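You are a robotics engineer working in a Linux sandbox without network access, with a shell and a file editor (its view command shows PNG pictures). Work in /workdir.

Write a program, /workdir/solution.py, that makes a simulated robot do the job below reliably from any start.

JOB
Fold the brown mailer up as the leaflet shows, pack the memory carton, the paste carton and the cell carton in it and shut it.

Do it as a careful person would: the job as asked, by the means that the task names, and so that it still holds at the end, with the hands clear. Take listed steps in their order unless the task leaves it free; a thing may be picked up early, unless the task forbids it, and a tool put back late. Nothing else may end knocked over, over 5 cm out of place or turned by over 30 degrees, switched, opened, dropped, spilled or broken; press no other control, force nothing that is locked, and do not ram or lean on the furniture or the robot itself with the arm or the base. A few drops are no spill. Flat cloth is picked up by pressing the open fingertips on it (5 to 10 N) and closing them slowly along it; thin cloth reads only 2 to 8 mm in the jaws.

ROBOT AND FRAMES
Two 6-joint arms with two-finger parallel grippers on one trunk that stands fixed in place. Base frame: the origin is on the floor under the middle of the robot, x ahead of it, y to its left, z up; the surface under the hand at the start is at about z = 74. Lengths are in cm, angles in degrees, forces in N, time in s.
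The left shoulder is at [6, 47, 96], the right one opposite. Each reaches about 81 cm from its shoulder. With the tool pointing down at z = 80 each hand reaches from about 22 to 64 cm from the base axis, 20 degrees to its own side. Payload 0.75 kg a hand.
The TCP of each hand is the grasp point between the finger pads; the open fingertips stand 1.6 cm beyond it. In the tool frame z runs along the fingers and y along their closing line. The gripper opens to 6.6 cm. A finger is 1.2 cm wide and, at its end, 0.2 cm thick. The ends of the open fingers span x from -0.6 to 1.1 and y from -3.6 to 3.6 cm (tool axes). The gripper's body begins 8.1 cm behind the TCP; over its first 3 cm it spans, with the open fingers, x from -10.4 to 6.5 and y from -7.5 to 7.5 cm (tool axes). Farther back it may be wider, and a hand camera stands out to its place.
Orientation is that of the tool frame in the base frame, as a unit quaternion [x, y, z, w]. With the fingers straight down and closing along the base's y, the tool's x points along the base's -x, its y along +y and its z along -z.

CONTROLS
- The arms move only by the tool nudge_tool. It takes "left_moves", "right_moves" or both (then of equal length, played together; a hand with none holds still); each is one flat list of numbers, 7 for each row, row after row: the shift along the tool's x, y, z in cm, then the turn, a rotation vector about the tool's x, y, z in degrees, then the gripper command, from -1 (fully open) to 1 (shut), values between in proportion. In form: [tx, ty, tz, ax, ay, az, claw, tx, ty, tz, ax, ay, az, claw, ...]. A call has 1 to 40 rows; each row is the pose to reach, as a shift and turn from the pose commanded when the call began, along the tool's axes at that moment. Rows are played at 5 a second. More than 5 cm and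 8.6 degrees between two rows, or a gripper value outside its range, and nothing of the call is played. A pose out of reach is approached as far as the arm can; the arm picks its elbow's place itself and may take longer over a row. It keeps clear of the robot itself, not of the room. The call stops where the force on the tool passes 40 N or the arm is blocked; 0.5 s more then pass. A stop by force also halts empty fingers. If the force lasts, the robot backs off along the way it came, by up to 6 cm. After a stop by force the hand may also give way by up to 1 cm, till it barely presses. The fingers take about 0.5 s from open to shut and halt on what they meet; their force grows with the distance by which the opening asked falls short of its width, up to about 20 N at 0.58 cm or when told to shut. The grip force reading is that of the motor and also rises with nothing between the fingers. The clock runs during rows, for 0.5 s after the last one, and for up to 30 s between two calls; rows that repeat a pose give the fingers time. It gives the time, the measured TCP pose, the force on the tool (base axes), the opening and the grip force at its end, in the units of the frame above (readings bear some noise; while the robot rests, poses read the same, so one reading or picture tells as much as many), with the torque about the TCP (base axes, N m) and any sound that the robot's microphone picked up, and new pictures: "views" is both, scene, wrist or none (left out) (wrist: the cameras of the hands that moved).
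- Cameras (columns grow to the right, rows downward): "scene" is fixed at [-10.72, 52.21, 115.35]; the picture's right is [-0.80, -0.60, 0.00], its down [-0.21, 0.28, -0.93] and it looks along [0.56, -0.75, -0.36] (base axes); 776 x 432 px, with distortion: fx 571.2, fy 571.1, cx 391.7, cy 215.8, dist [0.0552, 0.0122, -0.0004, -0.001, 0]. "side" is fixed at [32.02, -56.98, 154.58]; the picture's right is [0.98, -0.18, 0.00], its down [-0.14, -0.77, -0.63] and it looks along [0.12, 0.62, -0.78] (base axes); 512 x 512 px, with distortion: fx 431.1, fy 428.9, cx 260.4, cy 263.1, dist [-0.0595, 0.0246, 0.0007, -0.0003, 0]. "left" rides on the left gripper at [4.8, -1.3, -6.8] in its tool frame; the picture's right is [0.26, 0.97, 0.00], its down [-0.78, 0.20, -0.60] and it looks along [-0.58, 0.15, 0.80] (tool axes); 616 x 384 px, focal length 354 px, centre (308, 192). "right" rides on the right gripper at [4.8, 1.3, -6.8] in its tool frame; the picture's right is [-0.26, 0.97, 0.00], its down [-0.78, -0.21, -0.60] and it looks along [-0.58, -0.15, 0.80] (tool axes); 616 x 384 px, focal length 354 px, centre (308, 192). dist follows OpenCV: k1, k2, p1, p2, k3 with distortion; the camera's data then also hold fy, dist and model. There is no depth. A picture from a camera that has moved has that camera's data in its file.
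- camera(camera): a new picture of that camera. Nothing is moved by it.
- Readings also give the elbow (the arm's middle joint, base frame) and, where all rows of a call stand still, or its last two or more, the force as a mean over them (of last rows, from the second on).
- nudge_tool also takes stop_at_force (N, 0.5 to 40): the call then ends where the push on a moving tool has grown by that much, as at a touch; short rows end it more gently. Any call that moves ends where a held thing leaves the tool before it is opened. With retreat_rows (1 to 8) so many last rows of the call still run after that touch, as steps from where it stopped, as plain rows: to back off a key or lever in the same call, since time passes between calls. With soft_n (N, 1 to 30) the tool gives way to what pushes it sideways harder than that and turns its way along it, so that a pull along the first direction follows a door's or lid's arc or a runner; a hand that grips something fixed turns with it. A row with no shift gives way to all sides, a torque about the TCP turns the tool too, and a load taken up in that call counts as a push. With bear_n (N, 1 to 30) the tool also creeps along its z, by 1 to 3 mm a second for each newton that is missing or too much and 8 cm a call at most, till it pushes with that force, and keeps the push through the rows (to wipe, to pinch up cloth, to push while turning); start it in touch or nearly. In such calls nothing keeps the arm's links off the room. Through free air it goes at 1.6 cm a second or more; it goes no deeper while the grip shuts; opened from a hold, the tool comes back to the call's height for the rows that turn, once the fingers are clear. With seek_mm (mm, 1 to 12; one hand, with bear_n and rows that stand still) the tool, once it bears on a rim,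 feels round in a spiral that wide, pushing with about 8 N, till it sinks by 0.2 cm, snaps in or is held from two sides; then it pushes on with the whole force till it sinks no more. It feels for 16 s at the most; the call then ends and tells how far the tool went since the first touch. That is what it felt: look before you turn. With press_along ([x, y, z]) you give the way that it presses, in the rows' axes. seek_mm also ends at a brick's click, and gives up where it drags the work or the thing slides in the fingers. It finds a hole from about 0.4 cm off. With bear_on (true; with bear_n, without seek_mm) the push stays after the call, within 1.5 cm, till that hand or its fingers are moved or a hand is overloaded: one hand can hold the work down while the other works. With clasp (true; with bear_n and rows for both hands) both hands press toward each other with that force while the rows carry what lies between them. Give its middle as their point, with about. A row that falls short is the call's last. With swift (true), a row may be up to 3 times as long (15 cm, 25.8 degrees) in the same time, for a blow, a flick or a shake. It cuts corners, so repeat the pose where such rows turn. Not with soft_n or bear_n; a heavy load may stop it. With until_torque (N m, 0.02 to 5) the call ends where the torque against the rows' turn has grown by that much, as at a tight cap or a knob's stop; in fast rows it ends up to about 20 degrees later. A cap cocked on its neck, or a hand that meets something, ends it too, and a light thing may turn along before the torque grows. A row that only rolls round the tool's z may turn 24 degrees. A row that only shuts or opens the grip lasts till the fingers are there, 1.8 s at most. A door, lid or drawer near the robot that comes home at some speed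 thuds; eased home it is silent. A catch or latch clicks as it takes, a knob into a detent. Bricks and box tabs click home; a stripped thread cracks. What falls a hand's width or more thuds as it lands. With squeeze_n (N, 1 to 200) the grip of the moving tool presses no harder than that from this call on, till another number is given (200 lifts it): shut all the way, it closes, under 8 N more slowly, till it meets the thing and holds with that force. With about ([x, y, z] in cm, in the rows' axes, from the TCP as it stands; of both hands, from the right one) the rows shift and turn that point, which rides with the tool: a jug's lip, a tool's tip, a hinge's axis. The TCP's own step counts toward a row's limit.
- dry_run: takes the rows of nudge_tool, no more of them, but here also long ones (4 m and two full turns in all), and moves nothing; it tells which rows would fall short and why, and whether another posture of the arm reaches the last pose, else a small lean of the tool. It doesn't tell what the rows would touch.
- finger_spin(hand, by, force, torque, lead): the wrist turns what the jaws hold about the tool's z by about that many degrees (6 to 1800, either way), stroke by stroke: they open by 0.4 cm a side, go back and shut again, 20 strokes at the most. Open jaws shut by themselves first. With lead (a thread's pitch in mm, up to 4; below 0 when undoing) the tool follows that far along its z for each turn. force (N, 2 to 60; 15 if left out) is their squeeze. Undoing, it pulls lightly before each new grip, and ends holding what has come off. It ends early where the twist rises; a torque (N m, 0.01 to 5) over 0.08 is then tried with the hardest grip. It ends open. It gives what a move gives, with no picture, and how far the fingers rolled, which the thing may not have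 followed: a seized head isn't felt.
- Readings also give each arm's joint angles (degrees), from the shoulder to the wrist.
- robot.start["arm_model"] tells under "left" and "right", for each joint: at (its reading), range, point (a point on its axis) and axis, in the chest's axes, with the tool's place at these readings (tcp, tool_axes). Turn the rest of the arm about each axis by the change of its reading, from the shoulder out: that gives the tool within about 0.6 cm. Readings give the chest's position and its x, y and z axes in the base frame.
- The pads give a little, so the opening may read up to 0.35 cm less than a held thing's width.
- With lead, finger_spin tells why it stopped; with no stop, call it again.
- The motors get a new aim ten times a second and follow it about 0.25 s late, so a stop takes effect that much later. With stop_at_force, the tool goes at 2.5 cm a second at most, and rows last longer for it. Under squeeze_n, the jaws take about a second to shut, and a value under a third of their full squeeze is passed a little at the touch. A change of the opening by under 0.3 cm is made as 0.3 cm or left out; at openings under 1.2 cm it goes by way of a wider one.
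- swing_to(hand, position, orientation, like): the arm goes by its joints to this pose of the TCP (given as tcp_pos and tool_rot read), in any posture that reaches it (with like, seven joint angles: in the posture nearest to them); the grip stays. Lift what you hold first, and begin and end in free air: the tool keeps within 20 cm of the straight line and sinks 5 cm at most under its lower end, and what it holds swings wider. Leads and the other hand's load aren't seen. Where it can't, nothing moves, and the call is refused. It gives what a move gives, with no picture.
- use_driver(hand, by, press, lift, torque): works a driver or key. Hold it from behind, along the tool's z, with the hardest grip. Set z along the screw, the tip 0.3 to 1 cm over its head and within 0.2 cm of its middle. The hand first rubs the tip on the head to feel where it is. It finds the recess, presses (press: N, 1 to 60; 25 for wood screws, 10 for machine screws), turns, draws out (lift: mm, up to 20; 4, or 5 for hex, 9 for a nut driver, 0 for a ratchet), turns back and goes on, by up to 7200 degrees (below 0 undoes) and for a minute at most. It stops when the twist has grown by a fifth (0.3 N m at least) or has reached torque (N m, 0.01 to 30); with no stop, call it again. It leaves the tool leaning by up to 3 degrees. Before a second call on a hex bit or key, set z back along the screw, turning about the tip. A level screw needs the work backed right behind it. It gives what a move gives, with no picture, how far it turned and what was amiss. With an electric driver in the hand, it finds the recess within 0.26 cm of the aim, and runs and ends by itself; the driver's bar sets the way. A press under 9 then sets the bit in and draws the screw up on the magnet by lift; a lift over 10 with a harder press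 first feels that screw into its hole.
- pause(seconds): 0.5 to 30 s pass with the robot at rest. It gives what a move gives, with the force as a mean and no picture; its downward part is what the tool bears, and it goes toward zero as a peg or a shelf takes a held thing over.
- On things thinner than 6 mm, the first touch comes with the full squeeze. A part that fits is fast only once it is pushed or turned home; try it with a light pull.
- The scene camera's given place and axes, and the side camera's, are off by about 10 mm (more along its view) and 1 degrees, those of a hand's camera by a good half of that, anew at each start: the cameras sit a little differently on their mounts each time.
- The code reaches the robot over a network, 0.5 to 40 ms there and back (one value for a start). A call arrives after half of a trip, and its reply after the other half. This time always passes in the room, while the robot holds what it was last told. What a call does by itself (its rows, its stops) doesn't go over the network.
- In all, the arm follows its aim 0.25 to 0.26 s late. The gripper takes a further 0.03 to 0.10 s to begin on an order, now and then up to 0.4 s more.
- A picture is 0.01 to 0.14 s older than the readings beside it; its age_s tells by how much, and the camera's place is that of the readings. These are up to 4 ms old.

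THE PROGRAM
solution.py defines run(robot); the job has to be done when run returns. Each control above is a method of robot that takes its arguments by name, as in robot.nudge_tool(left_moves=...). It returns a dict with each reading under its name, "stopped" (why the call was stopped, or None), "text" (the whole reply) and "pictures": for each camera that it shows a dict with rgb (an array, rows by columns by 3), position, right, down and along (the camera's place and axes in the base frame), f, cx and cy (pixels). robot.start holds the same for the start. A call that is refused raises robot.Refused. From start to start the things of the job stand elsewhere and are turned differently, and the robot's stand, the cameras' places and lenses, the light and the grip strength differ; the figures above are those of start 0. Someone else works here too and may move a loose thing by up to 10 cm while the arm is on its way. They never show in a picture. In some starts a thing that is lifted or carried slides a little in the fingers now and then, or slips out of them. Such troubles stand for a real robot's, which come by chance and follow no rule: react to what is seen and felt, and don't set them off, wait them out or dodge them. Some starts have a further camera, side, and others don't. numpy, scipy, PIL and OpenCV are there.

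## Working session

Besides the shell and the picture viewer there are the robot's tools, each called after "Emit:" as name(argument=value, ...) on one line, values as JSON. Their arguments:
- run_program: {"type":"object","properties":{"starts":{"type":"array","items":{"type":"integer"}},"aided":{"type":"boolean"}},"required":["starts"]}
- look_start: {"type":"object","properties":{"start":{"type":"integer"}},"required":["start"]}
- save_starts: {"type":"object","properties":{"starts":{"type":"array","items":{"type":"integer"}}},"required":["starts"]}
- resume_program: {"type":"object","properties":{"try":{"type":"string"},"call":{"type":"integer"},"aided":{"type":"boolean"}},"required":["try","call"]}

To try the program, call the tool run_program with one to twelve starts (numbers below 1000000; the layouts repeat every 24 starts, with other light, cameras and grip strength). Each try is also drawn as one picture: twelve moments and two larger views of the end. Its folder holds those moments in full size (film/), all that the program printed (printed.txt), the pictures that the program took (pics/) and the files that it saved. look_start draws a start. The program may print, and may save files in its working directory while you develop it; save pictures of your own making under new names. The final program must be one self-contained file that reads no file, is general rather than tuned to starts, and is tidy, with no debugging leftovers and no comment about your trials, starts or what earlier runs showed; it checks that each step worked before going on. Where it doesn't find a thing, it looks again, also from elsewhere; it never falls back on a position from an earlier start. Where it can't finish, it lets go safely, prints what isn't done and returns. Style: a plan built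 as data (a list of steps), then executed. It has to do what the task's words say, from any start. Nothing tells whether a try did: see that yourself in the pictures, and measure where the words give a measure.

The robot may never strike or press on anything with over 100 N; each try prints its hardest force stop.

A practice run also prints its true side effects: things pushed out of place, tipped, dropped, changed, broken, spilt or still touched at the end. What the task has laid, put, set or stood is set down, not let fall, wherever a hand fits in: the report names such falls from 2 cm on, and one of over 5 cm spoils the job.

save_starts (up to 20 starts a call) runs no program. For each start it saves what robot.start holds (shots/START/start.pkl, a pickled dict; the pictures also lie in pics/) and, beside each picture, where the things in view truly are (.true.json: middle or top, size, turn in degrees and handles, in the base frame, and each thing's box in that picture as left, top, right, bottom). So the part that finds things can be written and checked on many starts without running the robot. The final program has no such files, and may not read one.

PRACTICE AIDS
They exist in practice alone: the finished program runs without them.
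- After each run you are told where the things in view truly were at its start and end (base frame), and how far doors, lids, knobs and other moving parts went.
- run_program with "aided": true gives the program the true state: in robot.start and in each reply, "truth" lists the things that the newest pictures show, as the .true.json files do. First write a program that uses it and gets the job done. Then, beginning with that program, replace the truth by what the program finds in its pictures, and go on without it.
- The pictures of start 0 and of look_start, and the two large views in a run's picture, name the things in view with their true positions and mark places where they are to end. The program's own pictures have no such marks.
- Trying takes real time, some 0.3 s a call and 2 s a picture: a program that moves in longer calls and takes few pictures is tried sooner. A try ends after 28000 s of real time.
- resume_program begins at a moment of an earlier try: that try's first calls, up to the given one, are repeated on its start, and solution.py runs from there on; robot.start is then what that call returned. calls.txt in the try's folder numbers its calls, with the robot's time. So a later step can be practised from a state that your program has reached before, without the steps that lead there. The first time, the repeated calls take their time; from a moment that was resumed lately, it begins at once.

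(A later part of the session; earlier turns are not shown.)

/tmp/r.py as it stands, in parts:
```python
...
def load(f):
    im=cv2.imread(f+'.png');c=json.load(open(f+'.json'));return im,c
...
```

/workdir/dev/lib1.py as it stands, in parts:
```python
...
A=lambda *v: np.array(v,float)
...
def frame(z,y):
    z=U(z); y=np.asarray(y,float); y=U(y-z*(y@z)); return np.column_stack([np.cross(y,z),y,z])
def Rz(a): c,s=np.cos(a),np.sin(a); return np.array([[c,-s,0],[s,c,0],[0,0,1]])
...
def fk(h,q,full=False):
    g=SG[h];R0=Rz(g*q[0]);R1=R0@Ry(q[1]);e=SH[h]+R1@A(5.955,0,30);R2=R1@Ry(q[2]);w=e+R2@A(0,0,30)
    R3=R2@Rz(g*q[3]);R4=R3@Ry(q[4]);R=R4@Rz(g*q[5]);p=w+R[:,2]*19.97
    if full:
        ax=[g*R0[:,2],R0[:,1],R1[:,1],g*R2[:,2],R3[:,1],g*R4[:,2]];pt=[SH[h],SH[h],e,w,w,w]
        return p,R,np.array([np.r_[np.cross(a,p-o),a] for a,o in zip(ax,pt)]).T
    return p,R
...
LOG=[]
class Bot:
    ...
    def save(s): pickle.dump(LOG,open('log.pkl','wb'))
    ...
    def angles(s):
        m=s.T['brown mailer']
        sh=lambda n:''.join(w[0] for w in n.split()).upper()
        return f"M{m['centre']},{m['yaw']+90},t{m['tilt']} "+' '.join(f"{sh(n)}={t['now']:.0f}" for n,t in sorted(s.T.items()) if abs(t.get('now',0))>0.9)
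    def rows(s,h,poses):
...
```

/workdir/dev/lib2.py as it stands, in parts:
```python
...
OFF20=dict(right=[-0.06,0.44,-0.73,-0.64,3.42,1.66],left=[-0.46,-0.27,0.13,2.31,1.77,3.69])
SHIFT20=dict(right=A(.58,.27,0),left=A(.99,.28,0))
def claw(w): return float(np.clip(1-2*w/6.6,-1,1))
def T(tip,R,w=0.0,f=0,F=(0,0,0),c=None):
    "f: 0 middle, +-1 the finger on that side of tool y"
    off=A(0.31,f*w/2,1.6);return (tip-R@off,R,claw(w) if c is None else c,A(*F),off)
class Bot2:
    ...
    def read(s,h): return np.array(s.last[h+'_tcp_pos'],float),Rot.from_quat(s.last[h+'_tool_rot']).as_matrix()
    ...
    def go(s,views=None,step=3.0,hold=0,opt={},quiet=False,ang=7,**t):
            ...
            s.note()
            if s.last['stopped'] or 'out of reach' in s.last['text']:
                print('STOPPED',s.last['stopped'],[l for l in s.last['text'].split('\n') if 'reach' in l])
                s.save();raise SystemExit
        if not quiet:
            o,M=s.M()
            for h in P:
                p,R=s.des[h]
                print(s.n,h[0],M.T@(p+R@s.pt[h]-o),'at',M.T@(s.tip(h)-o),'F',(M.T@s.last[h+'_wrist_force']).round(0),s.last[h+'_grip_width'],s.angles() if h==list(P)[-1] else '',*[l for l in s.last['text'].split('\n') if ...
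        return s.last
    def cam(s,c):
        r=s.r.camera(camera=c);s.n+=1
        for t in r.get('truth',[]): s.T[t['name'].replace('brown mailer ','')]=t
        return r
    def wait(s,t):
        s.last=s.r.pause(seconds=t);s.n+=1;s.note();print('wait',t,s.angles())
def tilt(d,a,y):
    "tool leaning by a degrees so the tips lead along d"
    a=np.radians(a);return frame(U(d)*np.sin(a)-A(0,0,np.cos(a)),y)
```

```bash
cd /workdir
python - <<'E'
s=open('/workdir/solution.py').read()
E
cat > /tmp/run.py <<'E'
def run(robot):
    b=Bot2(robot)
    o,M=b.M();W=lambda *p:o+M@A(*p)
    R=frame((0,0,-1),(0,1,0))
    b.go(right=T(W(0,0,5),R),quiet=True);b.go(right=T(W(0,0,.9),R),step=1,quiet=True);b.go(right=T(W(0,0,.3),R,F=(0,0,-4)),step=.3,quiet=True)
    b.go(right=T(A(41,-11,74.3),R,F=(1,-.6,-4)),step=1);b.go(right=T(A(41,-11,80),R),quiet=True)
    o,M=b.M()
    d=M@A(1,0,0);Y=-3
    def S(a,w,c=None,F=0,dz=0,x=-5.15):
        return T(W(x,Y,.3+dz),tilt(-d,a,-d),w,-1,(0,0,-F),c)
    b.go(right=S(-2.5,6.6,dz=5),quiet=True);b.go(right=S(-2.5,6.6,dz=.6),step=1,quiet=True);b.go(right=S(-2.5,6.6,F=7),step=.2,hold=2)
    b.go(right=S(-2.5,6.2,1.,7),hold=6,opt=dict(squeeze_n=4),quiet=True)
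    b.go(right=S(42,6.2,1.,7),ang=3)
    b.go(right=S(42,6.6,dz=1),hold=3,opt=dict(squeeze_n=200),quiet=True)
    b.go(right=S(42,6.6,dz=4))
    o,M=b.M();a0=b.T['front wall']['now'];L=6.22;t=8
    E=lambda a:W(-5.15-L*np.cos(np.radians(a)),Y,.15+L*np.sin(np.radians(a)))
    R=tilt(d,t,-d);h=(E(a0)[2]-74.25)/np.cos(np.radians(t));print(h)
    P=lambda a,w,c=None,out=0,up=0,R=R:T(E(a)+R[:,2]*h-d*out+A(0,0,up),R,w,1,(0,0,0),c)
    b.go(right=P(a0,6.6,out=1,up=3),quiet=True);b.go(right=P(a0,6.6,out=1),step=.7,quiet=True)
    wa=lambda a:h*np.tan(np.radians(90-t-a))+.3
    b.go(right=P(a0,wa(a0)+.3),hold=2)
    for a in (20,30,45,60,82):
        b.go(right=P(a,wa(a),1.),hold=2,step=.4,opt=dict(squeeze_n=8))
    G=lambda a,up=0:T(E(a)+tilt(d,90-a,-d)[:,2]*h+A(0,0,up),tilt(d,90-a,-d),.3,0,c=1.)
    b.go(right=G(90),opt=dict(squeeze_n=200),hold=2)
    b.cam('scene')
    b.go(right=G(90,3));b.go(right=G(90,8));b.cam('scene');b.go(right=G(90,.3))
    o=A(38,-11,74);M=Rz(.2);d=M@A(1,0,0)
    b.go(right=G(90,.3),step=1.5,ang=4)
    M=Rz(0);d=M@A(1,0,0)
    b.go(right=G(90,.3),step=1.5,ang=4)
    for a in (110,125):
        b.go(right=G(a),ang=5)
    b.cam('scene')
    b.go(right=G(70),ang=5)
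    p=G(70);b.go(right=(p[0],p[1],claw(3),*p[3:]),hold=3)
    b.go(right=(p[0]+A(0,0,5),p[1],claw(3),*p[3:]),hold=3)
    b.save()
E
cat dev/lib1.py dev/lib2.py /tmp/run.py > solution.py; python dev/fake.py 20 2>&1| grep -i -E "warn|error|reach" | head -5
```

```text
(no output)
```

Emit:
run_program(starts=[20], aided=true)

```text
start 20: the program ran to its end; ended at 52 s after 34 calls; force stops 0; side effects: none; picture: runs/017_start20/film.png
truly, at the start (base frame, cm): brown mailer middle [34.5, -7.5, 74.1], turned -103.0 degrees; memory carton middle [42.7, 19.2, 74.8], turned -171.0 degrees; brown mailer inside top [34.9, -7.6, 74.3], turned -103.0 degrees; paste carton middle [67.5, 13.2, 74.9], turned 131.0 degrees; cell carton middle [48.7, 9.3, 74.8], turned 88.0 degrees; brown mailer back wall middle [42.6, -9.3, 74.1], turned to -0.0 degrees (shut 90.0, open 0.0); brown mailer front wall middle [26.5, -5.7, 74.1], turned to 0.0 degrees (shut 90.0, open 0.0); brown mailer right outer wall middle [31.9, -19.3, 74.1], turned to -0.0 degrees (shut 90.0, open 0.0); brown mailer right back ear middle [40.1, -19.8, 74.1], turned to 0.0 degrees (shut 90.0, open 0.0); brown mailer right front ear middle [24.2, -16.3, 74.1], turned to -0.0 degrees (shut 90.0, open 0.0); brown mailer right wall top middle [31.2, -22.7, 74.1], turned to -0.0 degrees (shut 90.0, open 0.0); brown mailer left outer wall middle [37.1, 4.2, 74.1], turned to -0.0 degrees (shut 90.0, open 0.0); brown mailer left back ear middle [44.8, 1.2, 74.1], turned to 0.0 degrees (shut 90.0, open 0.0); brown mailer left front ear middle [28.9, 4.7, 74.1], turned to -0.0 degrees (shut 90.0, open 0.0); brown mailer lid middle [50.6, -11.1, 74.1], turned to -0.0 degrees (shut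 90.0, open 0.0); brown mailer right inner wall middle [30.4, -26.0, 74.1], turned to -0.0 degrees (shut 90.0, open 0.0)
truly, at the end (base frame, cm): brown mailer middle [38.5, -9.0, 74.2], turned -101.0 degrees; memory carton middle [42.7, 19.2, 74.8], turned -171.0 degrees; brown mailer inside top [38.9, -9.1, 74.3], turned -101.0 degrees; paste carton middle [67.5, 13.2, 74.9], turned 131.0 degrees; cell carton middle [48.9, 9.3, 74.8], turned 85.0 degrees; brown mailer right front ear middle [28.5, -18.0, 74.2], turned to 0.3 degrees (shut 90.0, open 0.0); brown mailer front wall middle [30.4, -7.4, 74.1], turned to 0.0 degrees (shut 90.0, open 0.0); brown mailer right outer wall middle [36.2, -20.8, 74.2], turned to 0.2 degrees (shut 90.0, open 0.0); brown mailer right wall top middle [35.6, -24.2, 74.2], turned to 0.0 degrees (shut 90.0, open 0.0); brown mailer right inner wall middle [34.9, -27.5, 74.2], turned to 0.0 degrees (shut 90.0, open 0.0); brown mailer right back ear middle [44.5, -21.1, 74.2], turned to 0.1 degrees (shut 90.0, open 0.0); brown mailer back wall middle [46.7, -10.6, 74.2], turned to -0.1 degrees (shut 90.0, open 0.0); brown mailer left front ear middle [32.6, 3.1, 74.2], turned to 0.0 degrees (shut 90.0, open 0.0); brown mailer left outer wall middle [40.8, 2.8, 74.2], turned to 0.1 degrees (shut 90.0, open 0.0); brown mailer left back ear middle [48.6, 0.0, 74.2], turned to 0.1 degrees (shut 90.0, open 0.0); brown mailer left wall top middle [41.5, 6.2, 74.2], turned to -0.0 degrees (shut 90.0, open 0.0)
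truly, parts that move: brown mailer back wall turns from 90 (shut) to 0 (open) degrees: -0 at the start, -0.1 to -0 on the way, -0.1 at the end; brown mailer front wall turns from 90 (shut) to 0 (open) degrees: 0 at the start, 0 to 0.3 on the way, 0 at the end; brown mailer right outer wall turns from 90 (shut) to 0 (open) degrees: -0 at the start, -0 to 0.2 on the way, 0.2 at the end; brown mailer right back ear turns from 90 (shut) to 0 (open) degrees: 0 at the start, 0 to 0.1 on the way, 0.1 at the end; brown mailer right front ear turns from 90 (shut) to 0 (open) degrees: -0 at the start, -0 to 0.3 on the way, 0.3 at the end; brown mailer right wall top turns from 90 (shut) to 0 (open) degrees: -0 at the start, -0 to -0 on the way, 0 at the end; brown mailer left outer wall turns from 90 (shut) to 0 (open) degrees: -0 at the start, -0 to 0.1 on the way, 0.1 at the end; brown mailer left back ear turns from 90 (shut) to 0 (open) degrees: 0 at the start, 0 to 0.1 on the way, 0.1 at the end
4 r [ 2.97 -1.15  0.3 ] at [ 3.16 -1.35  0.27] F [-6. -8.  4.] 0.0 M[38.3, -9.3, 74.1],-11.0,t0 
8 r [-5.15 -3.    0.3 ] at [-5.34 -3.23  0.24] F [-1. -3. 10.] 6.59 M[38.3, -9.3, 74.1],-11.0,t0 
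10 r [-4.76 -2.92  0.3 ] at [-4.22 -3.71 -0.68] F [-7. -9.  4.] 2.11 M[37.9, -9.3, 74.2],-11.0,t0 
12 r [-5.29 -3.33  4.3 ] at [-5.58 -3.31  4.02] F [ 8. 10. -6.] 6.59 M[38.5, -9.0, 74.2],-11.0,t0 
-0.06809500083575303
15 r [-11.38  -3.     0.25] at [-11.09  -2.88   0.32] F [ 1.  8. -2.] 0.11 M[38.5, -9.0, 74.2],-11.0,t0 
16 r [-11.    -3.     2.34] at [-10.85  -2.95   2.36] F [-0. -0. -7.] 0.0 M[38.5, -9.0, 74.2],-11.0,t0 
17 r [-10.55  -3.     3.33] at [-10.46  -2.89   3.44] F [ 0.  3. -6.] 0.0 M[38.5, -9.0, 74.2],-11.0,t0 
18 r [-9.56 -3.    4.62] at [-9.45 -2.98  4.59] F [-0. -0. -7.] 0.0 M[38.5, -9.0, 74.2],-11.0,t0 
19 r [-8.27 -3.    5.6 ] at [-8.22 -2.97  5.62] F [ 0. -0. -8.] 0.0 M[38.5, -9.0, 74.2],-11.0,t0 
20 r [-6.03 -3.    6.38] at [-6.08 -2.87  6.52] F [ -5. -10.   1.] 0.0 M[38.5, -9.0, 74.2],-11.0,t0 
21 r [-5.15 -3.    6.44] at [-5.   -3.01  6.6 ] F [-4. -9.  2.] 0.0 M[38.5, -9.0, 74.2],-11.0,t0 
23 r [-5.15 -3.    9.44] at [-5.01 -3.01  9.36] F [ 0. -0. -6.] 0.0 M[38.5, -9.0, 74.2],-11.0,t0 
24 r [-5.15 -3.   14.44] at [-5.09 -3.07 14.39] F [ 1.  0. -6.] 0.0 M[38.5, -9.0, 74.2],-11.0,t0 
26 r [-5.15 -3.    6.74] at [-5.06 -2.96  7.02] F [2. 2. 4.] 0.0 M[38.5, -9.0, 74.2],-11.0,t0 
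27 r [-3.72 -6.8   6.74] at [-3.69 -6.62  6.83] F [ 6. 10. -4.] 0.0 M[38.5, -9.0, 74.2],-11.0,t0 
28 r [-4.59 -5.99  6.74] at [-4.36 -5.95  6.92] F [-4. -9.  1.] 0.0 M[38.5, -9.0, 74.2],-11.0,t0 
29 r [-2.48 -5.58  6.06] at [-2.36 -5.48  6.29] F [-7. -9.  2.] 0.0 M[38.5, -9.0, 74.2],-11.0,t0 
30 r [-1.05 -5.3   5.3 ] at [-0.99 -5.18  5.43] F [-10. -11.   2.] 0.0 M[38.5, -9.0, 74.2],-11.0,t0 
32 r [-6.7  -6.4   6.06] at [-6.48 -6.34  6.22] F [ 3. 10. -5.] 0.0 M[38.5, -9.0, 74.2],-11.0,t0 
33 r [-6.7  -6.4   6.06] at [-6.44 -6.32  6.24] F [ 1.  5. -5.] 3.0 M[38.5, -9.0, 74.2],-11.0,t0 
34 r [-6.7  -6.4  11.06] at [-6.52 -6.5  11.2 ] F [ 0. -0. -6.] 3.0 M[38.5, -9.0, 74.2],-11.0,t0
```

```bash
cd /workdir; cat runs/017_start20/printed.txt | head -12
```

```text
4 r [ 2.97 -1.15  0.3 ] at [ 3.16 -1.35  0.27] F [-6. -8.  4.] 0.0 M[38.3, -9.3, 74.1],-11.0,t0 
8 r [-5.15 -3.    0.3 ] at [-5.34 -3.23  0.24] F [-1. -3. 10.] 6.59 M[38.3, -9.3, 74.1],-11.0,t0 
10 r [-4.76 -2.92  0.3 ] at [-4.22 -3.71 -0.68] F [-7. -9.  4.] 2.11 M[37.9, -9.3, 74.2],-11.0,t0 
12 r [-5.29 -3.33  4.3 ] at [-5.58 -3.31  4.02] F [ 8. 10. -6.] 6.59 M[38.5, -9.0, 74.2],-11.0,t0 
-0.06809500083575303
15 r [-11.38  -3.     0.25] at [-11.09  -2.88   0.32] F [ 1.  8. -2.] 0.11 M[38.5, -9.0, 74.2],-11.0,t0 
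16 r [-11.    -3.     2.34] at [-10.85  -2.95   2.36] F [-0. -0. -7.] 0.0 M[38.5, -9.0, 74.2],-11.0,t0 
17 r [-10.55  -3.     3.33] at [-10.46  -2.89   3.44] F [ 0.  3. -6.] 0.0 M[38.5, -9.0, 74.2],-11.0,t0 
18 r [-9.56 -3.    4.62] at [-9.45 -2.98  4.59] F [-0. -0. -7.] 0.0 M[38.5, -9.0, 74.2],-11.0,t0 
19 r [-8.27 -3.    5.6 ] at [-8.22 -2.97  5.62] F [ 0. -0. -8.] 0.0 M[38.5, -9.0, 74.2],-11.0,t0 
20 r [-6.03 -3.    6.38] at [-6.08 -2.87  6.52] F [ -5. -10.   1.] 0.0 M[38.5, -9.0, 74.2],-11.0,t0 
21 r [-5.15 -3.    6.44] at [-5.   -3.01  6.6 ] F [-4. -9.  2.] 0.0 M[38.5, -9.0, 74.2],-11.0,t0 
```

```bash
cd /workdir; cat > /tmp/a.py <<'E'
import sys;sys.path.insert(0,'/workdir/dev')
exec(open('/workdir/dev/lib1.py').read()+open('/workdir/dev/lib2.py').read())
for run,idx in(('017',range(6,12)),('014',range(19,25))):
  L=pickle.load(open(f'/workdir/runs/{run}_start20/log.pkl','rb'))
  for i in idx:
    cmd,r,_=L[i];h='right';q=np.radians(np.delete(r[h+'_joint angles'],2));p,R=fk(h,q);p2,R2=fk(h,q+np.radians(OFF20[h]));p2=p2+A(*r[h+'_tcp_pos'])-p+SHIFT20[h];w=r[h+'_grip_width']
    m=[t for t in r['truth'] if t['name']=='brown mailer']
    print(i,w,r[h+'_gripper_force'],np.degrees(q).round(1),[(p2+R2@A(.31,f*w/2,1.6)).round(2) for f in(-1,1)],r[h+'_wrist_force'],r[h+'_wrist_torque'],m[0]['centre'] if m else '')
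print(L[22][1]['text'])
E
python /tmp/a.py; ls runs/017_start20/film
```

```text
6 6.59 0.1 [ 59.1  28.  101.4  -2.9  46.9 -19.3] [array([ 32.76, -11.27,  79.26]), array([ 26.3 , -10.01,  78.94])] [6.4, 10.6, -3.7] [-0.15, 0.16, -0.11] [38.3, -9.3, 74.2]
7 6.59 0.1 [ 59.1  33.2 102.2  -3.   40.8 -19.3] [array([ 32.73, -11.23,  75.05]), array([ 26.27, -10.  ,  74.75])] [0.3, 1.4, 3.6] [-0.17, 0.13, -0.02] [38.3, -9.3, 74.2]
8 6.59 0.4 [ 59.   34.  102.5  -2.2  40.  -18.9] [array([ 32.43, -11.45,  74.24]), array([ 25.99, -10.11,  74.01])] [-1.9, -2.6, 10.3] [-0.26, -0.27, 0.07] [38.3, -9.3, 74.1]
9 6.08 3.4 [ 58.7  34.1 102.3  -2.2  40.  -19. ] [array([ 32.39, -11.42,  74.22]), array([ 26.44, -10.16,  74.01])] [-5.7, -11.0, 12.4] [-0.05, -0.38, 0.0] [38.3, -9.3, 74.2]
10 2.11 0.0 [ 41.7  50.3  78.   29.6  78.5 -52.5] [array([ 31.51, -11.85,  74.63]), array([ 29.91, -11.57,  75.98])] [-8.5, -7.7, 4.0] [-0.01, -0.19, -0.02] [37.9, -9.3, 74.2]
11 6.59 0.1 [ 41.9  48.7  78.2  32.7  80.4 -51.4] [array([ 32.38, -11.22,  75.01]), array([ 27.59, -10.28,  79.44])] [10.0, 9.8, -7.1] [0.03, -0.25, -0.01] [38.5, -9.0, 74.2]
19 6.59 0.0 [ 40.2  12.3 128.1   4.   34.4  46.7] [array([ 29.97, -28.39,  79.2 ]), array([ 31.21, -21.93,  79.54])] [6.3, 6.3, -4.1] [-0.17, 0.09, 0.06] [34.2, -6.9, 74.2]
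20 6.59 0.1 [ 40.2  19.7 129.2   4.7  25.9  45.8] [array([ 29.88, -28.52,  74.78]), array([ 31.12, -22.05,  75.12])] [0.2, -0.1, 4.3] [-0.16, 0.16, 0.07] [34.2, -6.9, 74.2]
21 6.59 0.0 [ 40.2  21.  129.5   3.8  25.1  45.9] [array([ 29.73, -28.89,  74.06]), array([ 30.89, -22.4 ,  74.29])] [-0.2, -1.4, 12.8] [0.21, 0.17, -0.08] [34.2, -6.9, 74.2]
22 6.29 4.7 [ 40.4  21.2 128.8   3.4  26.   46.3] [array([ 29.81, -28.63,  74.13]), array([ 30.91, -22.44,  74.3 ])] [-4.8, -6.9, 14.9] [0.31, 0.25, 0.03] [34.2, -7.0, 74.2]
23 6.29 3.5 [ 45.1  24.8 120.3  -7.   41.1  59.5] [array([ 29.87, -28.42,  75.49]), array([ 30.96, -22.33,  74.34])] [-8.2, -7.1, 10.4] [0.43, -0.01, 0.09] [34.3, -6.9, 74.2]
24 6.24 3.0 [ 48.1  28.9 112.9 -11.   53.   64.9] [array([ 29.91, -28.06,  76.5 ]), array([ 30.97, -22.29,  74.38])] [-7.9, -9.0, 13.7] [0.48, 0.0, 0.08] [34.4, -6.9, 74.1]
time_s: 39.1
left_tcp_pos: [37.82, 23.8, 104.91]
left_tool_rot: [0.001, 1.0, 0.004, -0.007]
left_wrist_force: [-0.2, -0.1, -0.3]
left_mean force: [0.08, 0.03, -0.09]
left_wrist_torque: [0.04, -0.01, 0.02]
left_grip_width: 6.59
left_gripper_force: 0.1
left_joint angles: [36.0, 7.2, 0.0, 83.0, 0.2, 90.6, 35.9]
left_elbow: [13.79, 41.31, 125.01]
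right_tcp_pos: [30.62, -25.35, 75.91]
right_tool_rot: [0.078, 0.996, 0.034, 0.016]
right_wrist_force: [-4.8, -6.9, 14.9]
right_mean force: [-6.16, -6.95, 15.32]
right_wrist_torque: [0.31, 0.25, 0.03]
right_grip_width: 6.29
right_gripper_force: 4.7
right_joint angles: [40.4, 21.2, 0.0, 128.8, 3.4, 26.0, 46.3]
right_elbow: [18.49, -36.39, 121.81]
right joints allow a turn about the tool's z of: [130.0, -220.0]
chest position: [-0.01, 0.01, 96.0]
chest axes: [[1.0, 0.0, 0.0002], [0.0, 1.0, 0.0], [-0.0002, 0.0, 1.0]]
00_0s.png
01_7s.png
02_12s.png
03_19s.png
04_25s.png
05_32s.png
06_37s.png
07_39s.png
08_44s.png
09_46s.png
10_52s.png
11_52s.png
```

```bash
cd /workdir; python - <<'E'
s=open('/tmp/run.py').read()
a=s.index("    o,M=b.M()\n    d=M@A(1,0,0);Y=-3");e=s.index("    o,M=b.M();a0=")
s=s[:a]+'''    Y=-3
    def S(a,w,c=None,F=0,dz=0,x=-5.15):
        return T(W(x,Y,.3+dz),tilt(-d,a,-d),w,-1,(0,0,-F),c)
    for sq,N in((4,7),(8,12),(12,15)):
        o,M=b.M();d=M@A(1,0,0)
        b.go(right=S(-3,6.6,dz=3),quiet=True);b.go(right=S(-3,6.6,dz=.6),step=1,quiet=True);b.go(right=S(-3,6.6,F=N),step=.2,hold=2,quiet=True)
        b.go(right=S(-3,6.2,1.,N),hold=6,opt=dict(squeeze_n=sq))
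        for a in(0,3,6,12,25,42):
            r=b.go(right=S(a,6.2,1.,N),ang=3)
            if r['right_grip_width']<4:break
        b.go(right=S(a,6.6,dz=1),hold=3,opt=dict(squeeze_n=200),quiet=True)
        b.go(right=S(a,6.6,dz=4))
        if b.T['front wall']['now']>8:break
    else: return
'''+s[e:]
s=s.replace("F=(0,0,-4)","F=(0,0,-8)").replace("F=(1,-.6,-4)","F=(3,-2,-8)")
open('/tmp/run.py','w').write(s)
E
cat dev/lib1.py dev/lib2.py /tmp/run.py > solution.py
```

```text
(no output)
```

Emit:
run_program(starts=[20], aided=true)

```text
start 20: the program ran to its end; ended at 49 s after 37 calls; force stops 0; side effects: none; picture: runs/018_start20/film.png
truly, at the start (base frame, cm): brown mailer middle [34.5, -7.5, 74.1], turned -103.0 degrees; memory carton middle [42.7, 19.2, 74.8], turned -171.0 degrees; brown mailer inside top [34.9, -7.6, 74.3], turned -103.0 degrees; paste carton middle [67.5, 13.2, 74.9], turned 131.0 degrees; cell carton middle [48.7, 9.3, 74.8], turned 88.0 degrees; brown mailer back wall middle [42.6, -9.3, 74.1], turned to -0.0 degrees (shut 90.0, open 0.0); brown mailer front wall middle [26.5, -5.7, 74.1], turned to 0.0 degrees (shut 90.0, open 0.0); brown mailer right outer wall middle [31.9, -19.3, 74.1], turned to -0.0 degrees (shut 90.0, open 0.0); brown mailer right back ear middle [40.1, -19.8, 74.1], turned to 0.0 degrees (shut 90.0, open 0.0); brown mailer right front ear middle [24.2, -16.3, 74.1], turned to -0.0 degrees (shut 90.0, open 0.0); brown mailer right wall top middle [31.2, -22.7, 74.1], turned to -0.0 degrees (shut 90.0, open 0.0); brown mailer left outer wall middle [37.1, 4.2, 74.1], turned to -0.0 degrees (shut 90.0, open 0.0); brown mailer left back ear middle [44.8, 1.2, 74.1],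 turned to 0.0 degrees (shut 90.0, open 0.0); brown mailer left front ear middle [28.9, 4.7, 74.1], turned to -0.0 degrees (shut 90.0, open 0.0); brown mailer lid middle [50.6, -11.1, 74.1], turned to -0.0 degrees (shut 90.0, open 0.0); brown mailer right inner wall middle [30.4, -26.0, 74.1], turned to -0.0 degrees (shut 90.0, open 0.0)
truly, at the end (base frame, cm): brown mailer middle [41.4, -10.7, 74.2], turned -96.0 degrees; memory carton middle [42.7, 19.2, 74.8], turned -171.0 degrees; brown mailer inside top [41.8, -10.7, 74.3], turned -96.0 degrees; paste carton middle [67.5, 13.2, 74.9], turned 131.0 degrees; cell carton middle [51.2, 8.7, 74.8], turned 85.0 degrees; brown mailer front wall middle [33.2, -9.8, 74.2], turned to 0.1 degrees (shut 90.0, open 0.0); brown mailer right front ear middle [32.2, -20.5, 74.2], turned to 0.4 degrees (shut 90.0, open 0.0); brown mailer right outer wall middle [40.1, -22.6, 74.2], turned to 0.1 degrees (shut 90.0, open 0.0); brown mailer left front ear middle [34.5, 0.9, 74.2], turned to 0.5 degrees (shut 90.0, open 0.0); brown mailer right wall top middle [39.8, -26.1, 74.2], turned to 0.0 degrees (shut 90.0, open 0.0); brown mailer back wall middle [49.7, -11.6, 74.2], turned to -0.1 degrees (shut 90.0, open 0.0); brown mailer left outer wall middle [42.7, 1.3, 74.2], turned to 0.2 degrees (shut 90.0, open 0.0); brown mailer right back ear middle [48.4, -22.2, 74.2], turned to 0.0 degrees (shut 90.0, open 0.0); brown mailer right inner wall middle [39.4, -29.4, 74.2], turned to 0.0 degrees (shut 90.0, open 0.0); brown mailer left wall top middle [43.1, 4.7, 74.2], turned to -0.0 degrees (shut 90.0, open 0.0); brown mailer left back ear middle [50.7, -0.9, 74.2], turned to 0.0 degrees (shut 90.0, open 0.0)
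truly, parts that move: brown mailer back wall turns from 90 (shut) to 0 (open) degrees: -0 at the start, -0.1 to -0 on the way, -0.1 at the end; brown mailer front wall turns from 90 (shut) to 0 (open) degrees: 0 at the start, 0 to 8.5 on the way, 0.1 at the end; brown mailer right outer wall turns from 90 (shut) to 0 (open) degrees: -0 at the start, -0 to 0.4 on the way, 0.1 at the end; brown mailer right back ear turns from 90 (shut) to 0 (open) degrees: 0 at the start, 0 to 0 on the way, 0 at the end; brown mailer right front ear turns from 90 (shut) to 0 (open) degrees: -0 at the start, -0 to 0.4 on the way, 0.4 at the end; brown mailer right wall top turns from 90 (shut) to 0 (open) degrees: -0 at the start, -0 to -0 on the way, 0 at the end; brown mailer left outer wall turns from 90 (shut) to 0 (open) degrees: -0 at the start, -0 to 0.3 on the way, 0.2 at the end; brown mailer left back ear turns from 90 (shut) to 0 (open) degrees: 0 at the start, 0 to 0 on the way, 0 at the end
4 r [-0.73  0.2   0.3 ] at [ 0.22 -0.5   0.27] F [-10.  -7.  11.] 0.0 M[41.7, -11.3, 74.1],-8.0,t0 
9 r [-5.15 -3.    0.3 ] at [-5.34 -3.12  0.27] F [-4. -7. 11.] 5.99 M[41.7, -11.4, 74.1],-8.0,t0 
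10 r [-5.15 -3.    0.3 ] at [-5.36 -3.14  0.3 ] F [-4. -8. 10.] 5.99 M[41.7, -11.4, 74.1],-8.0,t0 FW=3
11 r [-5.15 -3.    0.3 ] at [-5.34 -3.14  0.28] F [-6. -8. 10.] 5.99 M[41.7, -11.4, 74.1],-8.0,t0 FW=6
12 r [-5.15 -3.    0.3 ] at [-5.33 -3.12  0.28] F [-6. -9. 11.] 5.99 M[41.7, -11.4, 74.1],-8.0,t0 FW=8
13 r [-4.84 -3.06  0.3 ] at [-4.73 -3.16  0.17] F [-2. -3.  4.] 4.54 M[41.4, -11.3, 74.2],-8.0,t0 
14 r [-4.49 -3.09  0.3 ] at [-4.46 -3.51 -0.34] F [-6. -8.  3.] 2.16 M[41.1, -11.3, 74.1],-9.0,t0 
16 r [-5.31 -3.32  4.3 ] at [-5.49 -3.2   4.1 ] F [-1.  0. -6.] 6.59 M[41.9, -11.1, 74.2],-8.0,t0 
20 r [-5.15 -3.    0.3 ] at [-5.43 -3.17  0.28] F [-4. -7. 14.] 5.86 M[41.9, -11.1, 74.2],-8.0,t0 
21 r [-5.15 -3.    0.3 ] at [-5.41 -3.16  0.3 ] F [-4. -9. 15.] 5.86 M[41.9, -11.1, 74.1],-8.0,t0 FW=3
22 r [-5.15 -3.    0.3 ] at [-5.42 -3.18  0.28] F [-4. -8. 15.] 5.86 M[41.9, -11.1, 74.1],-8.0,t0 FW=5
23 r [-5.14 -3.1   0.3 ] at [-5.39 -3.26  0.29] F [-4. -8. 15.] 5.86 M[41.9, -11.0, 74.1],-8.0,t0 FW=8
24 r [-4.74 -3.04  0.3 ] at [-4.53 -3.21  0.05] F [-2. -5.  9.] 3.86 M[41.5, -11.0, 74.2],-8.0,t0 
26 r [-4.56 -2.92  4.3 ] at [-4.48 -2.99  4.15] F [ 1.  1. -6.] 6.56 M[41.3, -11.1, 74.2],-8.0,t0 
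30 r [-5.05 -2.99  0.3 ] at [-5.36 -3.2   0.26] F [-2. -6. 20.] 5.97 M[41.2, -11.1, 74.2],-8.0,t0 
31 r [-5.05 -2.99  0.3 ] at [-5.35 -3.17  0.27] F [-3. -9. 20.] 5.97 M[41.2, -11.1, 74.2],-8.0,t0 FW=3
32 r [-5.05 -2.99  0.3 ] at [-5.34 -3.19  0.26] F [ -5. -10.  19.] 5.97 M[41.2, -11.1, 74.2],-8.0,t0 FW=6
33 r [-5.05 -2.99  0.3 ] at [-5.32 -3.16  0.26] F [-5. -8. 19.] 5.97 M[41.2, -11.1, 74.1],-8.0,t0 FW=8
34 r [-4.84 -3.06  0.3 ] at [-4.77 -3.22  0.11] F [-4. -5. 15.] 4.7 M[41.0, -11.0, 74.2],-8.0,t0 
35 r [-3.82 -2.64  0.3 ] at [-3.25 -3.4  -0.78] F [-4. -4.  6.] 0.38 M[39.9, -11.2, 74.1],-7.0,t0 
37 r [-5.31 -3.23  4.3 ] at [-5.42 -3.12  4.15] F [ 0. -1. -6.] 6.59 M[41.4, -10.7, 74.2],-6.0,t0
```

```bash
cd /workdir; cat runs/018_start20/printed.txt | head -20
```

```text
4 r [-0.73  0.2   0.3 ] at [ 0.22 -0.5   0.27] F [-10.  -7.  11.] 0.0 M[41.7, -11.3, 74.1],-8.0,t0 
9 r [-5.15 -3.    0.3 ] at [-5.34 -3.12  0.27] F [-4. -7. 11.] 5.99 M[41.7, -11.4, 74.1],-8.0,t0 
10 r [-5.15 -3.    0.3 ] at [-5.36 -3.14  0.3 ] F [-4. -8. 10.] 5.99 M[41.7, -11.4, 74.1],-8.0,t0 FW=3
11 r [-5.15 -3.    0.3 ] at [-5.34 -3.14  0.28] F [-6. -8. 10.] 5.99 M[41.7, -11.4, 74.1],-8.0,t0 FW=6
12 r [-5.15 -3.    0.3 ] at [-5.33 -3.12  0.28] F [-6. -9. 11.] 5.99 M[41.7, -11.4, 74.1],-8.0,t0 FW=8
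13 r [-4.84 -3.06  0.3 ] at [-4.73 -3.16  0.17] F [-2. -3.  4.] 4.54 M[41.4, -11.3, 74.2],-8.0,t0 
14 r [-4.49 -3.09  0.3 ] at [-4.46 -3.51 -0.34] F [-6. -8.  3.] 2.16 M[41.1, -11.3, 74.1],-9.0,t0 
16 r [-5.31 -3.32  4.3 ] at [-5.49 -3.2   4.1 ] F [-1.  0. -6.] 6.59 M[41.9, -11.1, 74.2],-8.0,t0 
20 r [-5.15 -3.    0.3 ] at [-5.43 -3.17  0.28] F [-4. -7. 14.] 5.86 M[41.9, -11.1, 74.2],-8.0,t0 
21 r [-5.15 -3.    0.3 ] at [-5.41 -3.16  0.3 ] F [-4. -9. 15.] 5.86 M[41.9, -11.1, 74.1],-8.0,t0 FW=3
22 r [-5.15 -3.    0.3 ] at [-5.42 -3.18  0.28] F [-4. -8. 15.] 5.86 M[41.9, -11.1, 74.1],-8.0,t0 FW=5
23 r [-5.14 -3.1   0.3 ] at [-5.39 -3.26  0.29] F [-4. -8. 15.] 5.86 M[41.9, -11.0, 74.1],-8.0,t0 FW=8
24 r [-4.74 -3.04  0.3 ] at [-4.53 -3.21  0.05] F [-2. -5.  9.] 3.86 M[41.5, -11.0, 74.2],-8.0,t0 
26 r [-4.56 -2.92  4.3 ] at [-4.48 -2.99  4.15] F [ 1.  1. -6.] 6.56 M[41.3, -11.1, 74.2],-8.0,t0 
30 r [-5.05 -2.99  0.3 ] at [-5.36 -3.2   0.26] F [-2. -6. 20.] 5.97 M[41.2, -11.1, 74.2],-8.0,t0 
31 r [-5.05 -2.99  0.3 ] at [-5.35 -3.17  0.27] F [-3. -9. 20.] 5.97 M[41.2, -11.1, 74.2],-8.0,t0 FW=3
32 r [-5.05 -2.99  0.3 ] at [-5.34 -3.19  0.26] F [ -5. -10.  19.] 5.97 M[41.2, -11.1, 74.2],-8.0,t0 FW=6
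33 r [-5.05 -2.99  0.3 ] at [-5.32 -3.16  0.26] F [-5. -8. 19.] 5.97 M[41.2, -11.1, 74.1],-8.0,t0 FW=8
34 r [-4.84 -3.06  0.3 ] at [-4.77 -3.22  0.11] F [-4. -5. 15.] 4.7 M[41.0, -11.0, 74.2],-8.0,t0 
35 r [-3.82 -2.64  0.3 ] at [-3.25 -3.4  -0.78] F [-4. -4.  6.] 0.38 M[39.9, -11.2, 74.1],-7.0,t0 
```

```bash
cd /workdir; sed -i "s/for run,idx in.*/for run,idx in(('018',[8,9,10,11,12,13,19,20,21,22,23,24,29,30,31,32,33,34]),):/; s/^print(L.22.*//; s/np.degrees(q).round(1),//" /tmp/a.py; python /tmp/a.py | sed 's/array//g'; python - <<'E'
import pickle
L=pickle.load(open('/workdir/runs/018_start20/log.pkl','rb'))
for i in (9,10,11,12,31,32,33): print([t.get('now') for t in L[i][1]['truth'] if 'front wall' in t['name'] or 'front ear' in t['name']])
E
```

```text
Traceback (most recent call last):
  File "/tmp/a.py", line 4, in <module>
    L=pickle.load(open(f'/workdir/runs/{run}_start20/log.pkl','rb'))
                  ~~~~^^^^^^^^^^^^^^^^^^^^^^^^^^^^^^^^^^^^^^^^^^^^^
FileNotFoundError: [Errno 2] No such file or directory: '/workdir/runs/018_start20/log.pkl'
Traceback (most recent call last):
  File "<stdin>", line 2, in <module>
FileNotFoundError: [Errno 2] No such file or directory: '/workdir/runs/018_start20/log.pkl'
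```

```bash
cd /workdir; python - <<'E'
s=open('/workdir/dev/lib2.py').read()
s=s.replace("s.last[h+'_grip_width'],s.angles()","s.last[h+'_grip_width'],s.last[h+'_gripper_force'],s.angles()")
s+='''
def run(robot):
    try: job(Bot2(robot))
    finally: pickle.dump(LOG,open('log.pkl','wb'))
'''
open('/workdir/dev/lib2.py','w').write(s)
s=open('/workdir/dev/lib1.py').read()
s=s.replace("={t['now']:.0f}","={t['now']:.1f}").replace("f\"M{m['centre']},{m['yaw']+90},t{m['tilt']} \"","f\"M{m['centre'][0]},{m['centre'][1]},{m['centre'][2]-74.15:.1f},{m['yaw']+90:.0f},t{m['tilt']} \"")
open('/workdir/dev/lib1.py','w').write(s)
E
cat > /tmp/run.py <<'E'
def job(b):
    o,M=b.M();W=lambda *p:o+M@A(*p)
    R=frame((0,0,-1),(0,1,0))
    b.go(right=T(W(0,0,5),R),quiet=True);b.go(right=T(W(0,0,.9),R),step=1,quiet=True);b.go(right=T(W(0,0,.3),R,F=(0,0,-8)),step=.3,quiet=True)
    b.go(right=T(A(40,-11,74.3),R,F=(3,-2,-8)),step=1);b.go(right=T(A(40,-11,80),R),quiet=True)
    Y=-4
    def S(a,w,c=None,F=0,dz=0,x=-5.15,Fx=0):
        return T(W(x,Y,.3+dz),tilt(-d,a,-d),w,-1,d*Fx+A(0,0,-F),c)
    for sq,N,Fx,angs in((12,15,0,(0,6,8,10,12)),(8,10,5,(0,6,8,10,12)),(8,10,0,(25,))):
        o,M=b.M();d=M@A(1,0,0)
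        b.go(right=S(-3,6.6,dz=3),quiet=True);b.go(right=S(-3,6.6,dz=.6),step=1,quiet=True);b.go(right=S(-3,6.6,F=N),step=.2,hold=2,quiet=True)
        b.go(right=S(-3,6.0,1.,N,Fx=Fx),hold=6,opt=dict(squeeze_n=sq))
        for a in angs:
            r=b.go(right=S(a,6.0,1.,N,Fx=Fx),ang=7)
            if r['right_grip_width']<5.5:break
            if a==6: b.wait(3)
        b.go(right=S(a,6.6,dz=1),hold=3,opt=dict(squeeze_n=200),quiet=True)
        b.go(right=S(a,6.6,dz=4),quiet=True)
E
cat dev/lib1.py dev/lib2.py /tmp/run.py > solution.py
```

```text
(no output)
```

Emit:
run_program(starts=[20], aided=true)

```text
start 20: the program ran to its end; ended at 42 s after 29 calls; force stops 0; side effects: none; picture: runs/019_start20/film.png
truly, at the start (base frame, cm): brown mailer middle [34.5, -7.5, 74.1], turned -103.0 degrees; memory carton middle [42.7, 19.2, 74.8], turned -171.0 degrees; brown mailer inside top [34.9, -7.6, 74.3], turned -103.0 degrees; paste carton middle [67.5, 13.2, 74.9], turned 131.0 degrees; cell carton middle [48.7, 9.3, 74.8], turned 88.0 degrees; brown mailer back wall middle [42.6, -9.3, 74.1], turned to -0.0 degrees (shut 90.0, open 0.0); brown mailer front wall middle [26.5, -5.7, 74.1], turned to 0.0 degrees (shut 90.0, open 0.0); brown mailer right outer wall middle [31.9, -19.3, 74.1], turned to -0.0 degrees (shut 90.0, open 0.0); brown mailer right back ear middle [40.1, -19.8, 74.1], turned to 0.0 degrees (shut 90.0, open 0.0); brown mailer right front ear middle [24.2, -16.3, 74.1], turned to -0.0 degrees (shut 90.0, open 0.0); brown mailer right wall top middle [31.2, -22.7, 74.1], turned to -0.0 degrees (shut 90.0, open 0.0); brown mailer left outer wall middle [37.1, 4.2, 74.1], turned to -0.0 degrees (shut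 90.0, open 0.0); brown mailer left back ear middle [44.8, 1.2, 74.1], turned to 0.0 degrees (shut 90.0, open 0.0); brown mailer left front ear middle [28.9, 4.7, 74.1], turned to -0.0 degrees (shut 90.0, open 0.0); brown mailer lid middle [50.6, -11.1, 74.1], turned to -0.0 degrees (shut 90.0, open 0.0); brown mailer right inner wall middle [30.4, -26.0, 74.1], turned to -0.0 degrees (shut 90.0, open 0.0)
truly, at the end (base frame, cm): brown mailer middle [43.5, -10.9, 74.2], turned -94.0 degrees; memory carton middle [42.7, 19.2, 74.8], turned -171.0 degrees; brown mailer inside top [43.9, -10.9, 74.3], turned -94.0 degrees; paste carton middle [67.5, 13.2, 74.9], turned 131.0 degrees; cell carton middle [51.4, 9.0, 74.8], turned 89.0 degrees; brown mailer front wall middle [35.3, -10.3, 74.3], turned to 3.2 degrees (shut 90.0, open 0.0); brown mailer right front ear middle [34.7, -21.1, 74.3], turned to 0.3 degrees (shut 90.0, open 0.0); brown mailer right outer wall middle [42.7, -22.8, 74.2], turned to 0.2 degrees (shut 90.0, open 0.0); brown mailer right wall top middle [42.5, -26.3, 74.2], turned to -0.0 degrees (shut 90.0, open 0.0); brown mailer left front ear middle [36.1, 0.4, 74.3], turned to 0.1 degrees (shut 90.0, open 0.0); brown mailer back wall middle [51.8, -11.4, 74.2], turned to -0.3 degrees (shut 90.0, open 0.0); brown mailer right inner wall middle [42.2, -29.7, 74.2], turned to 0.0 degrees (shut 90.0, open 0.0); brown mailer right back ear middle [50.9, -22.2, 74.2], turned to 0.3 degrees (shut 90.0, open 0.0); brown mailer left outer wall middle [44.3, 1.1, 74.2], turned to 0.5 degrees (shut 90.0, open 0.0); brown mailer left wall top middle [44.6, 4.6, 74.2], turned to 0.0 degrees (shut 90.0, open 0.0); brown mailer left back ear middle [52.4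, -0.7, 74.2], turned to 0.2 degrees (shut 90.0, open 0.0)
truly, parts that move: brown mailer back wall turns from 90 (shut) to 0 (open) degrees: -0 at the start, -0.3 to -0 on the way, -0.3 at the end; brown mailer front wall turns from 90 (shut) to 0 (open) degrees: 0 at the start, 0 to 3.2 on the way, 3.2 at the end; brown mailer right outer wall turns from 90 (shut) to 0 (open) degrees: -0 at the start, -0 to 0.2 on the way, 0.2 at the end; brown mailer right back ear turns from 90 (shut) to 0 (open) degrees: 0 at the start, 0 to 0.3 on the way, 0.3 at the end; brown mailer right front ear turns from 90 (shut) to 0 (open) degrees: -0 at the start, -0 to 0.3 on the way, 0.3 at the end; brown mailer right wall top turns from 90 (shut) to 0 (open) degrees: -0 at the start, -0 to -0 on the way, -0 at the end; brown mailer left outer wall turns from 90 (shut) to 0 (open) degrees: -0 at the start, -0 to 0.5 on the way, 0.5 at the end; brown mailer left back ear turns from 90 (shut) to 0 (open) degrees: 0 at the start, 0 to 0.2 on the way, 0.2 at the end
4 r [-0.53  0.12  0.3 ] at [ 0.46 -0.57  0.28] F [-9. -6. 12.] 0.0 15.0 M40.5,-11.2,-0.1,-9,t0 
9 r [-5.05 -3.98  0.3 ] at [-5.45 -4.22  0.24] F [-3. -8. 21.] 5.86 12.6 M40.4,-11.2,0.0,-9,t0 
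10 r [-5.05 -3.98  0.3 ] at [-5.46 -4.22  0.27] F [-4. -9. 20.] 5.86 12.5 M40.4,-11.2,0.0,-9,t0 FW=2.7
11 r [-5.05 -3.98  0.3 ] at [-5.43 -4.22  0.26] F [-3. -6. 16.] 5.7 3.3 M40.4,-11.2,0.0,-9,t0 FW=3.0
wait 3 M38.5,-11.0,0.0,-9,t0 
13 r [-2.95 -3.85  0.3 ] at [-2.83 -4.23 -0.16] F [-1. -4. 10.] 0.0 4.4 M38.3,-11.0,0.0,-9,t0 
19 r [-7.56 -3.76  0.3 ] at [-6.53 -4.14  0.35] F [-6. -3. 11.] 3.86 3.2 M41.3,-11.0,0.0,-6,t0 
20 r [-8.17 -3.72  0.3 ] at [-6.79 -4.26  0.33] F [-7. -5.  8.] 3.35 5.6 M41.9,-11.1,0.0,-6,t0 
26 r [-5.05 -3.99  0.3 ] at [-5.49 -4.12  0.27] F [-5. -8. 15.] 5.83 7.5 M42.7,-11.2,0.0,-5,t0 
27 r [-4.82 -3.88  0.3 ] at [-4.6  -4.06 -0.13] F [-4. -4.  8.] 3.43 0.1 M42.4,-11.2,0.0,-4,t0 FW=2.5
```

```bash
cd /workdir
cat > /tmp/run.py <<'E'
def job(b):
    o,M=b.M();W=lambda *p:o+M@A(*p)
    d=M@A(0,1,0)
    def S(a,w,c=None,F=0,dz=0,y=-15.6):
        return T(W(0,y,.3+dz),tilt(-d,a,d),w,1,(0,0,-F),c)
    b.go(right=[S(-3,6.6,dz=5),S(-3,6.6,dz=1.5)],quiet=True);b.go(right=[S(-3,6.6,dz=.6),S(-3,6.6,F=8)],step=.3,hold=2,quiet=True)
    b.go(right=S(-3,6.2,1.,8),hold=6,opt=dict(squeeze_n=5))
    b.go(right=S(44,6.2,1.,8),ang=7.5)
    b.go(right=[S(44,6.6,dz=1),S(44,6.6,dz=1),S(44,6.6,dz=4)],opt=dict(squeeze_n=200))
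    o,M=b.M();a0=b.T['right inner wall']['now'];L=6.0;t=20
    E=lambda a:W(0,-15.8-L*np.cos(np.radians(a)),.15+L*np.sin(np.radians(a)))
    R=tilt(d,t,d);h=(E(a0)[2]-74.25)/np.cos(np.radians(t));print(h)
    P=lambda a,w,c=None,out=0,up=0,R=R:T(E(a)+R[:,2]*h-d*out+A(0,0,up),R,w,-1,(0,0,0),c)
    b.go(right=P(a0,6.6,out=1,up=3),quiet=True);b.go(right=P(a0,6.6,out=1),step=.7,quiet=True)
    wa=lambda a:h*np.tan(np.radians(90-t-a))+.3
    b.go(right=P(a0,wa(a0)+.3),hold=2)
    b.go(right=[P(a,wa(a),1.) for a in (a0,20,30,40,50,60,70)],hold=2,step=.6,opt=dict(squeeze_n=12))
    G=lambda a,up=0:T(E(a)+tilt(d,90-a,d)[:,2]*h+A(0,0,up),tilt(d,90-a,d),.3,0,c=1.)
    b.go(right=G(90),opt=dict(squeeze_n=200),hold=2)
    o=A(38,-11,74);M=Rz(.3);d=M@A(0,1,0)
    b.go(right=G(90,.3),step=1.5,ang=4)
    M=Rz(-.8);d=M@A(0,1,0);o=A(42,-13,74)
    b.go(right=G(90,.3),step=1.5,ang=4)
    M=Rz(0);d=M@A(0,1,0);o=A(38,-11,74)
    b.go(right=G(90,.3),step=1.5,ang=4)
    b.go(right=G(90,3));b.go(right=G(90,10));b.cam('scene');b.go(right=G(90,0))
    p=G(70);b.go(right=p);b.go(right=(p[0],p[1],claw(4),*p[3:]),hold=3,quiet=True)
    b.go(right=(p[0]+A(0,0,5),p[1],claw(4),*p[3:]),hold=3)
E
cat dev/lib1.py dev/lib2.py /tmp/run.py > solution.py;  python dev/fake.py 20 2>&1| grep -i -E "warn|error|reach|plate" | head -5
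```

```text
(no output)
```

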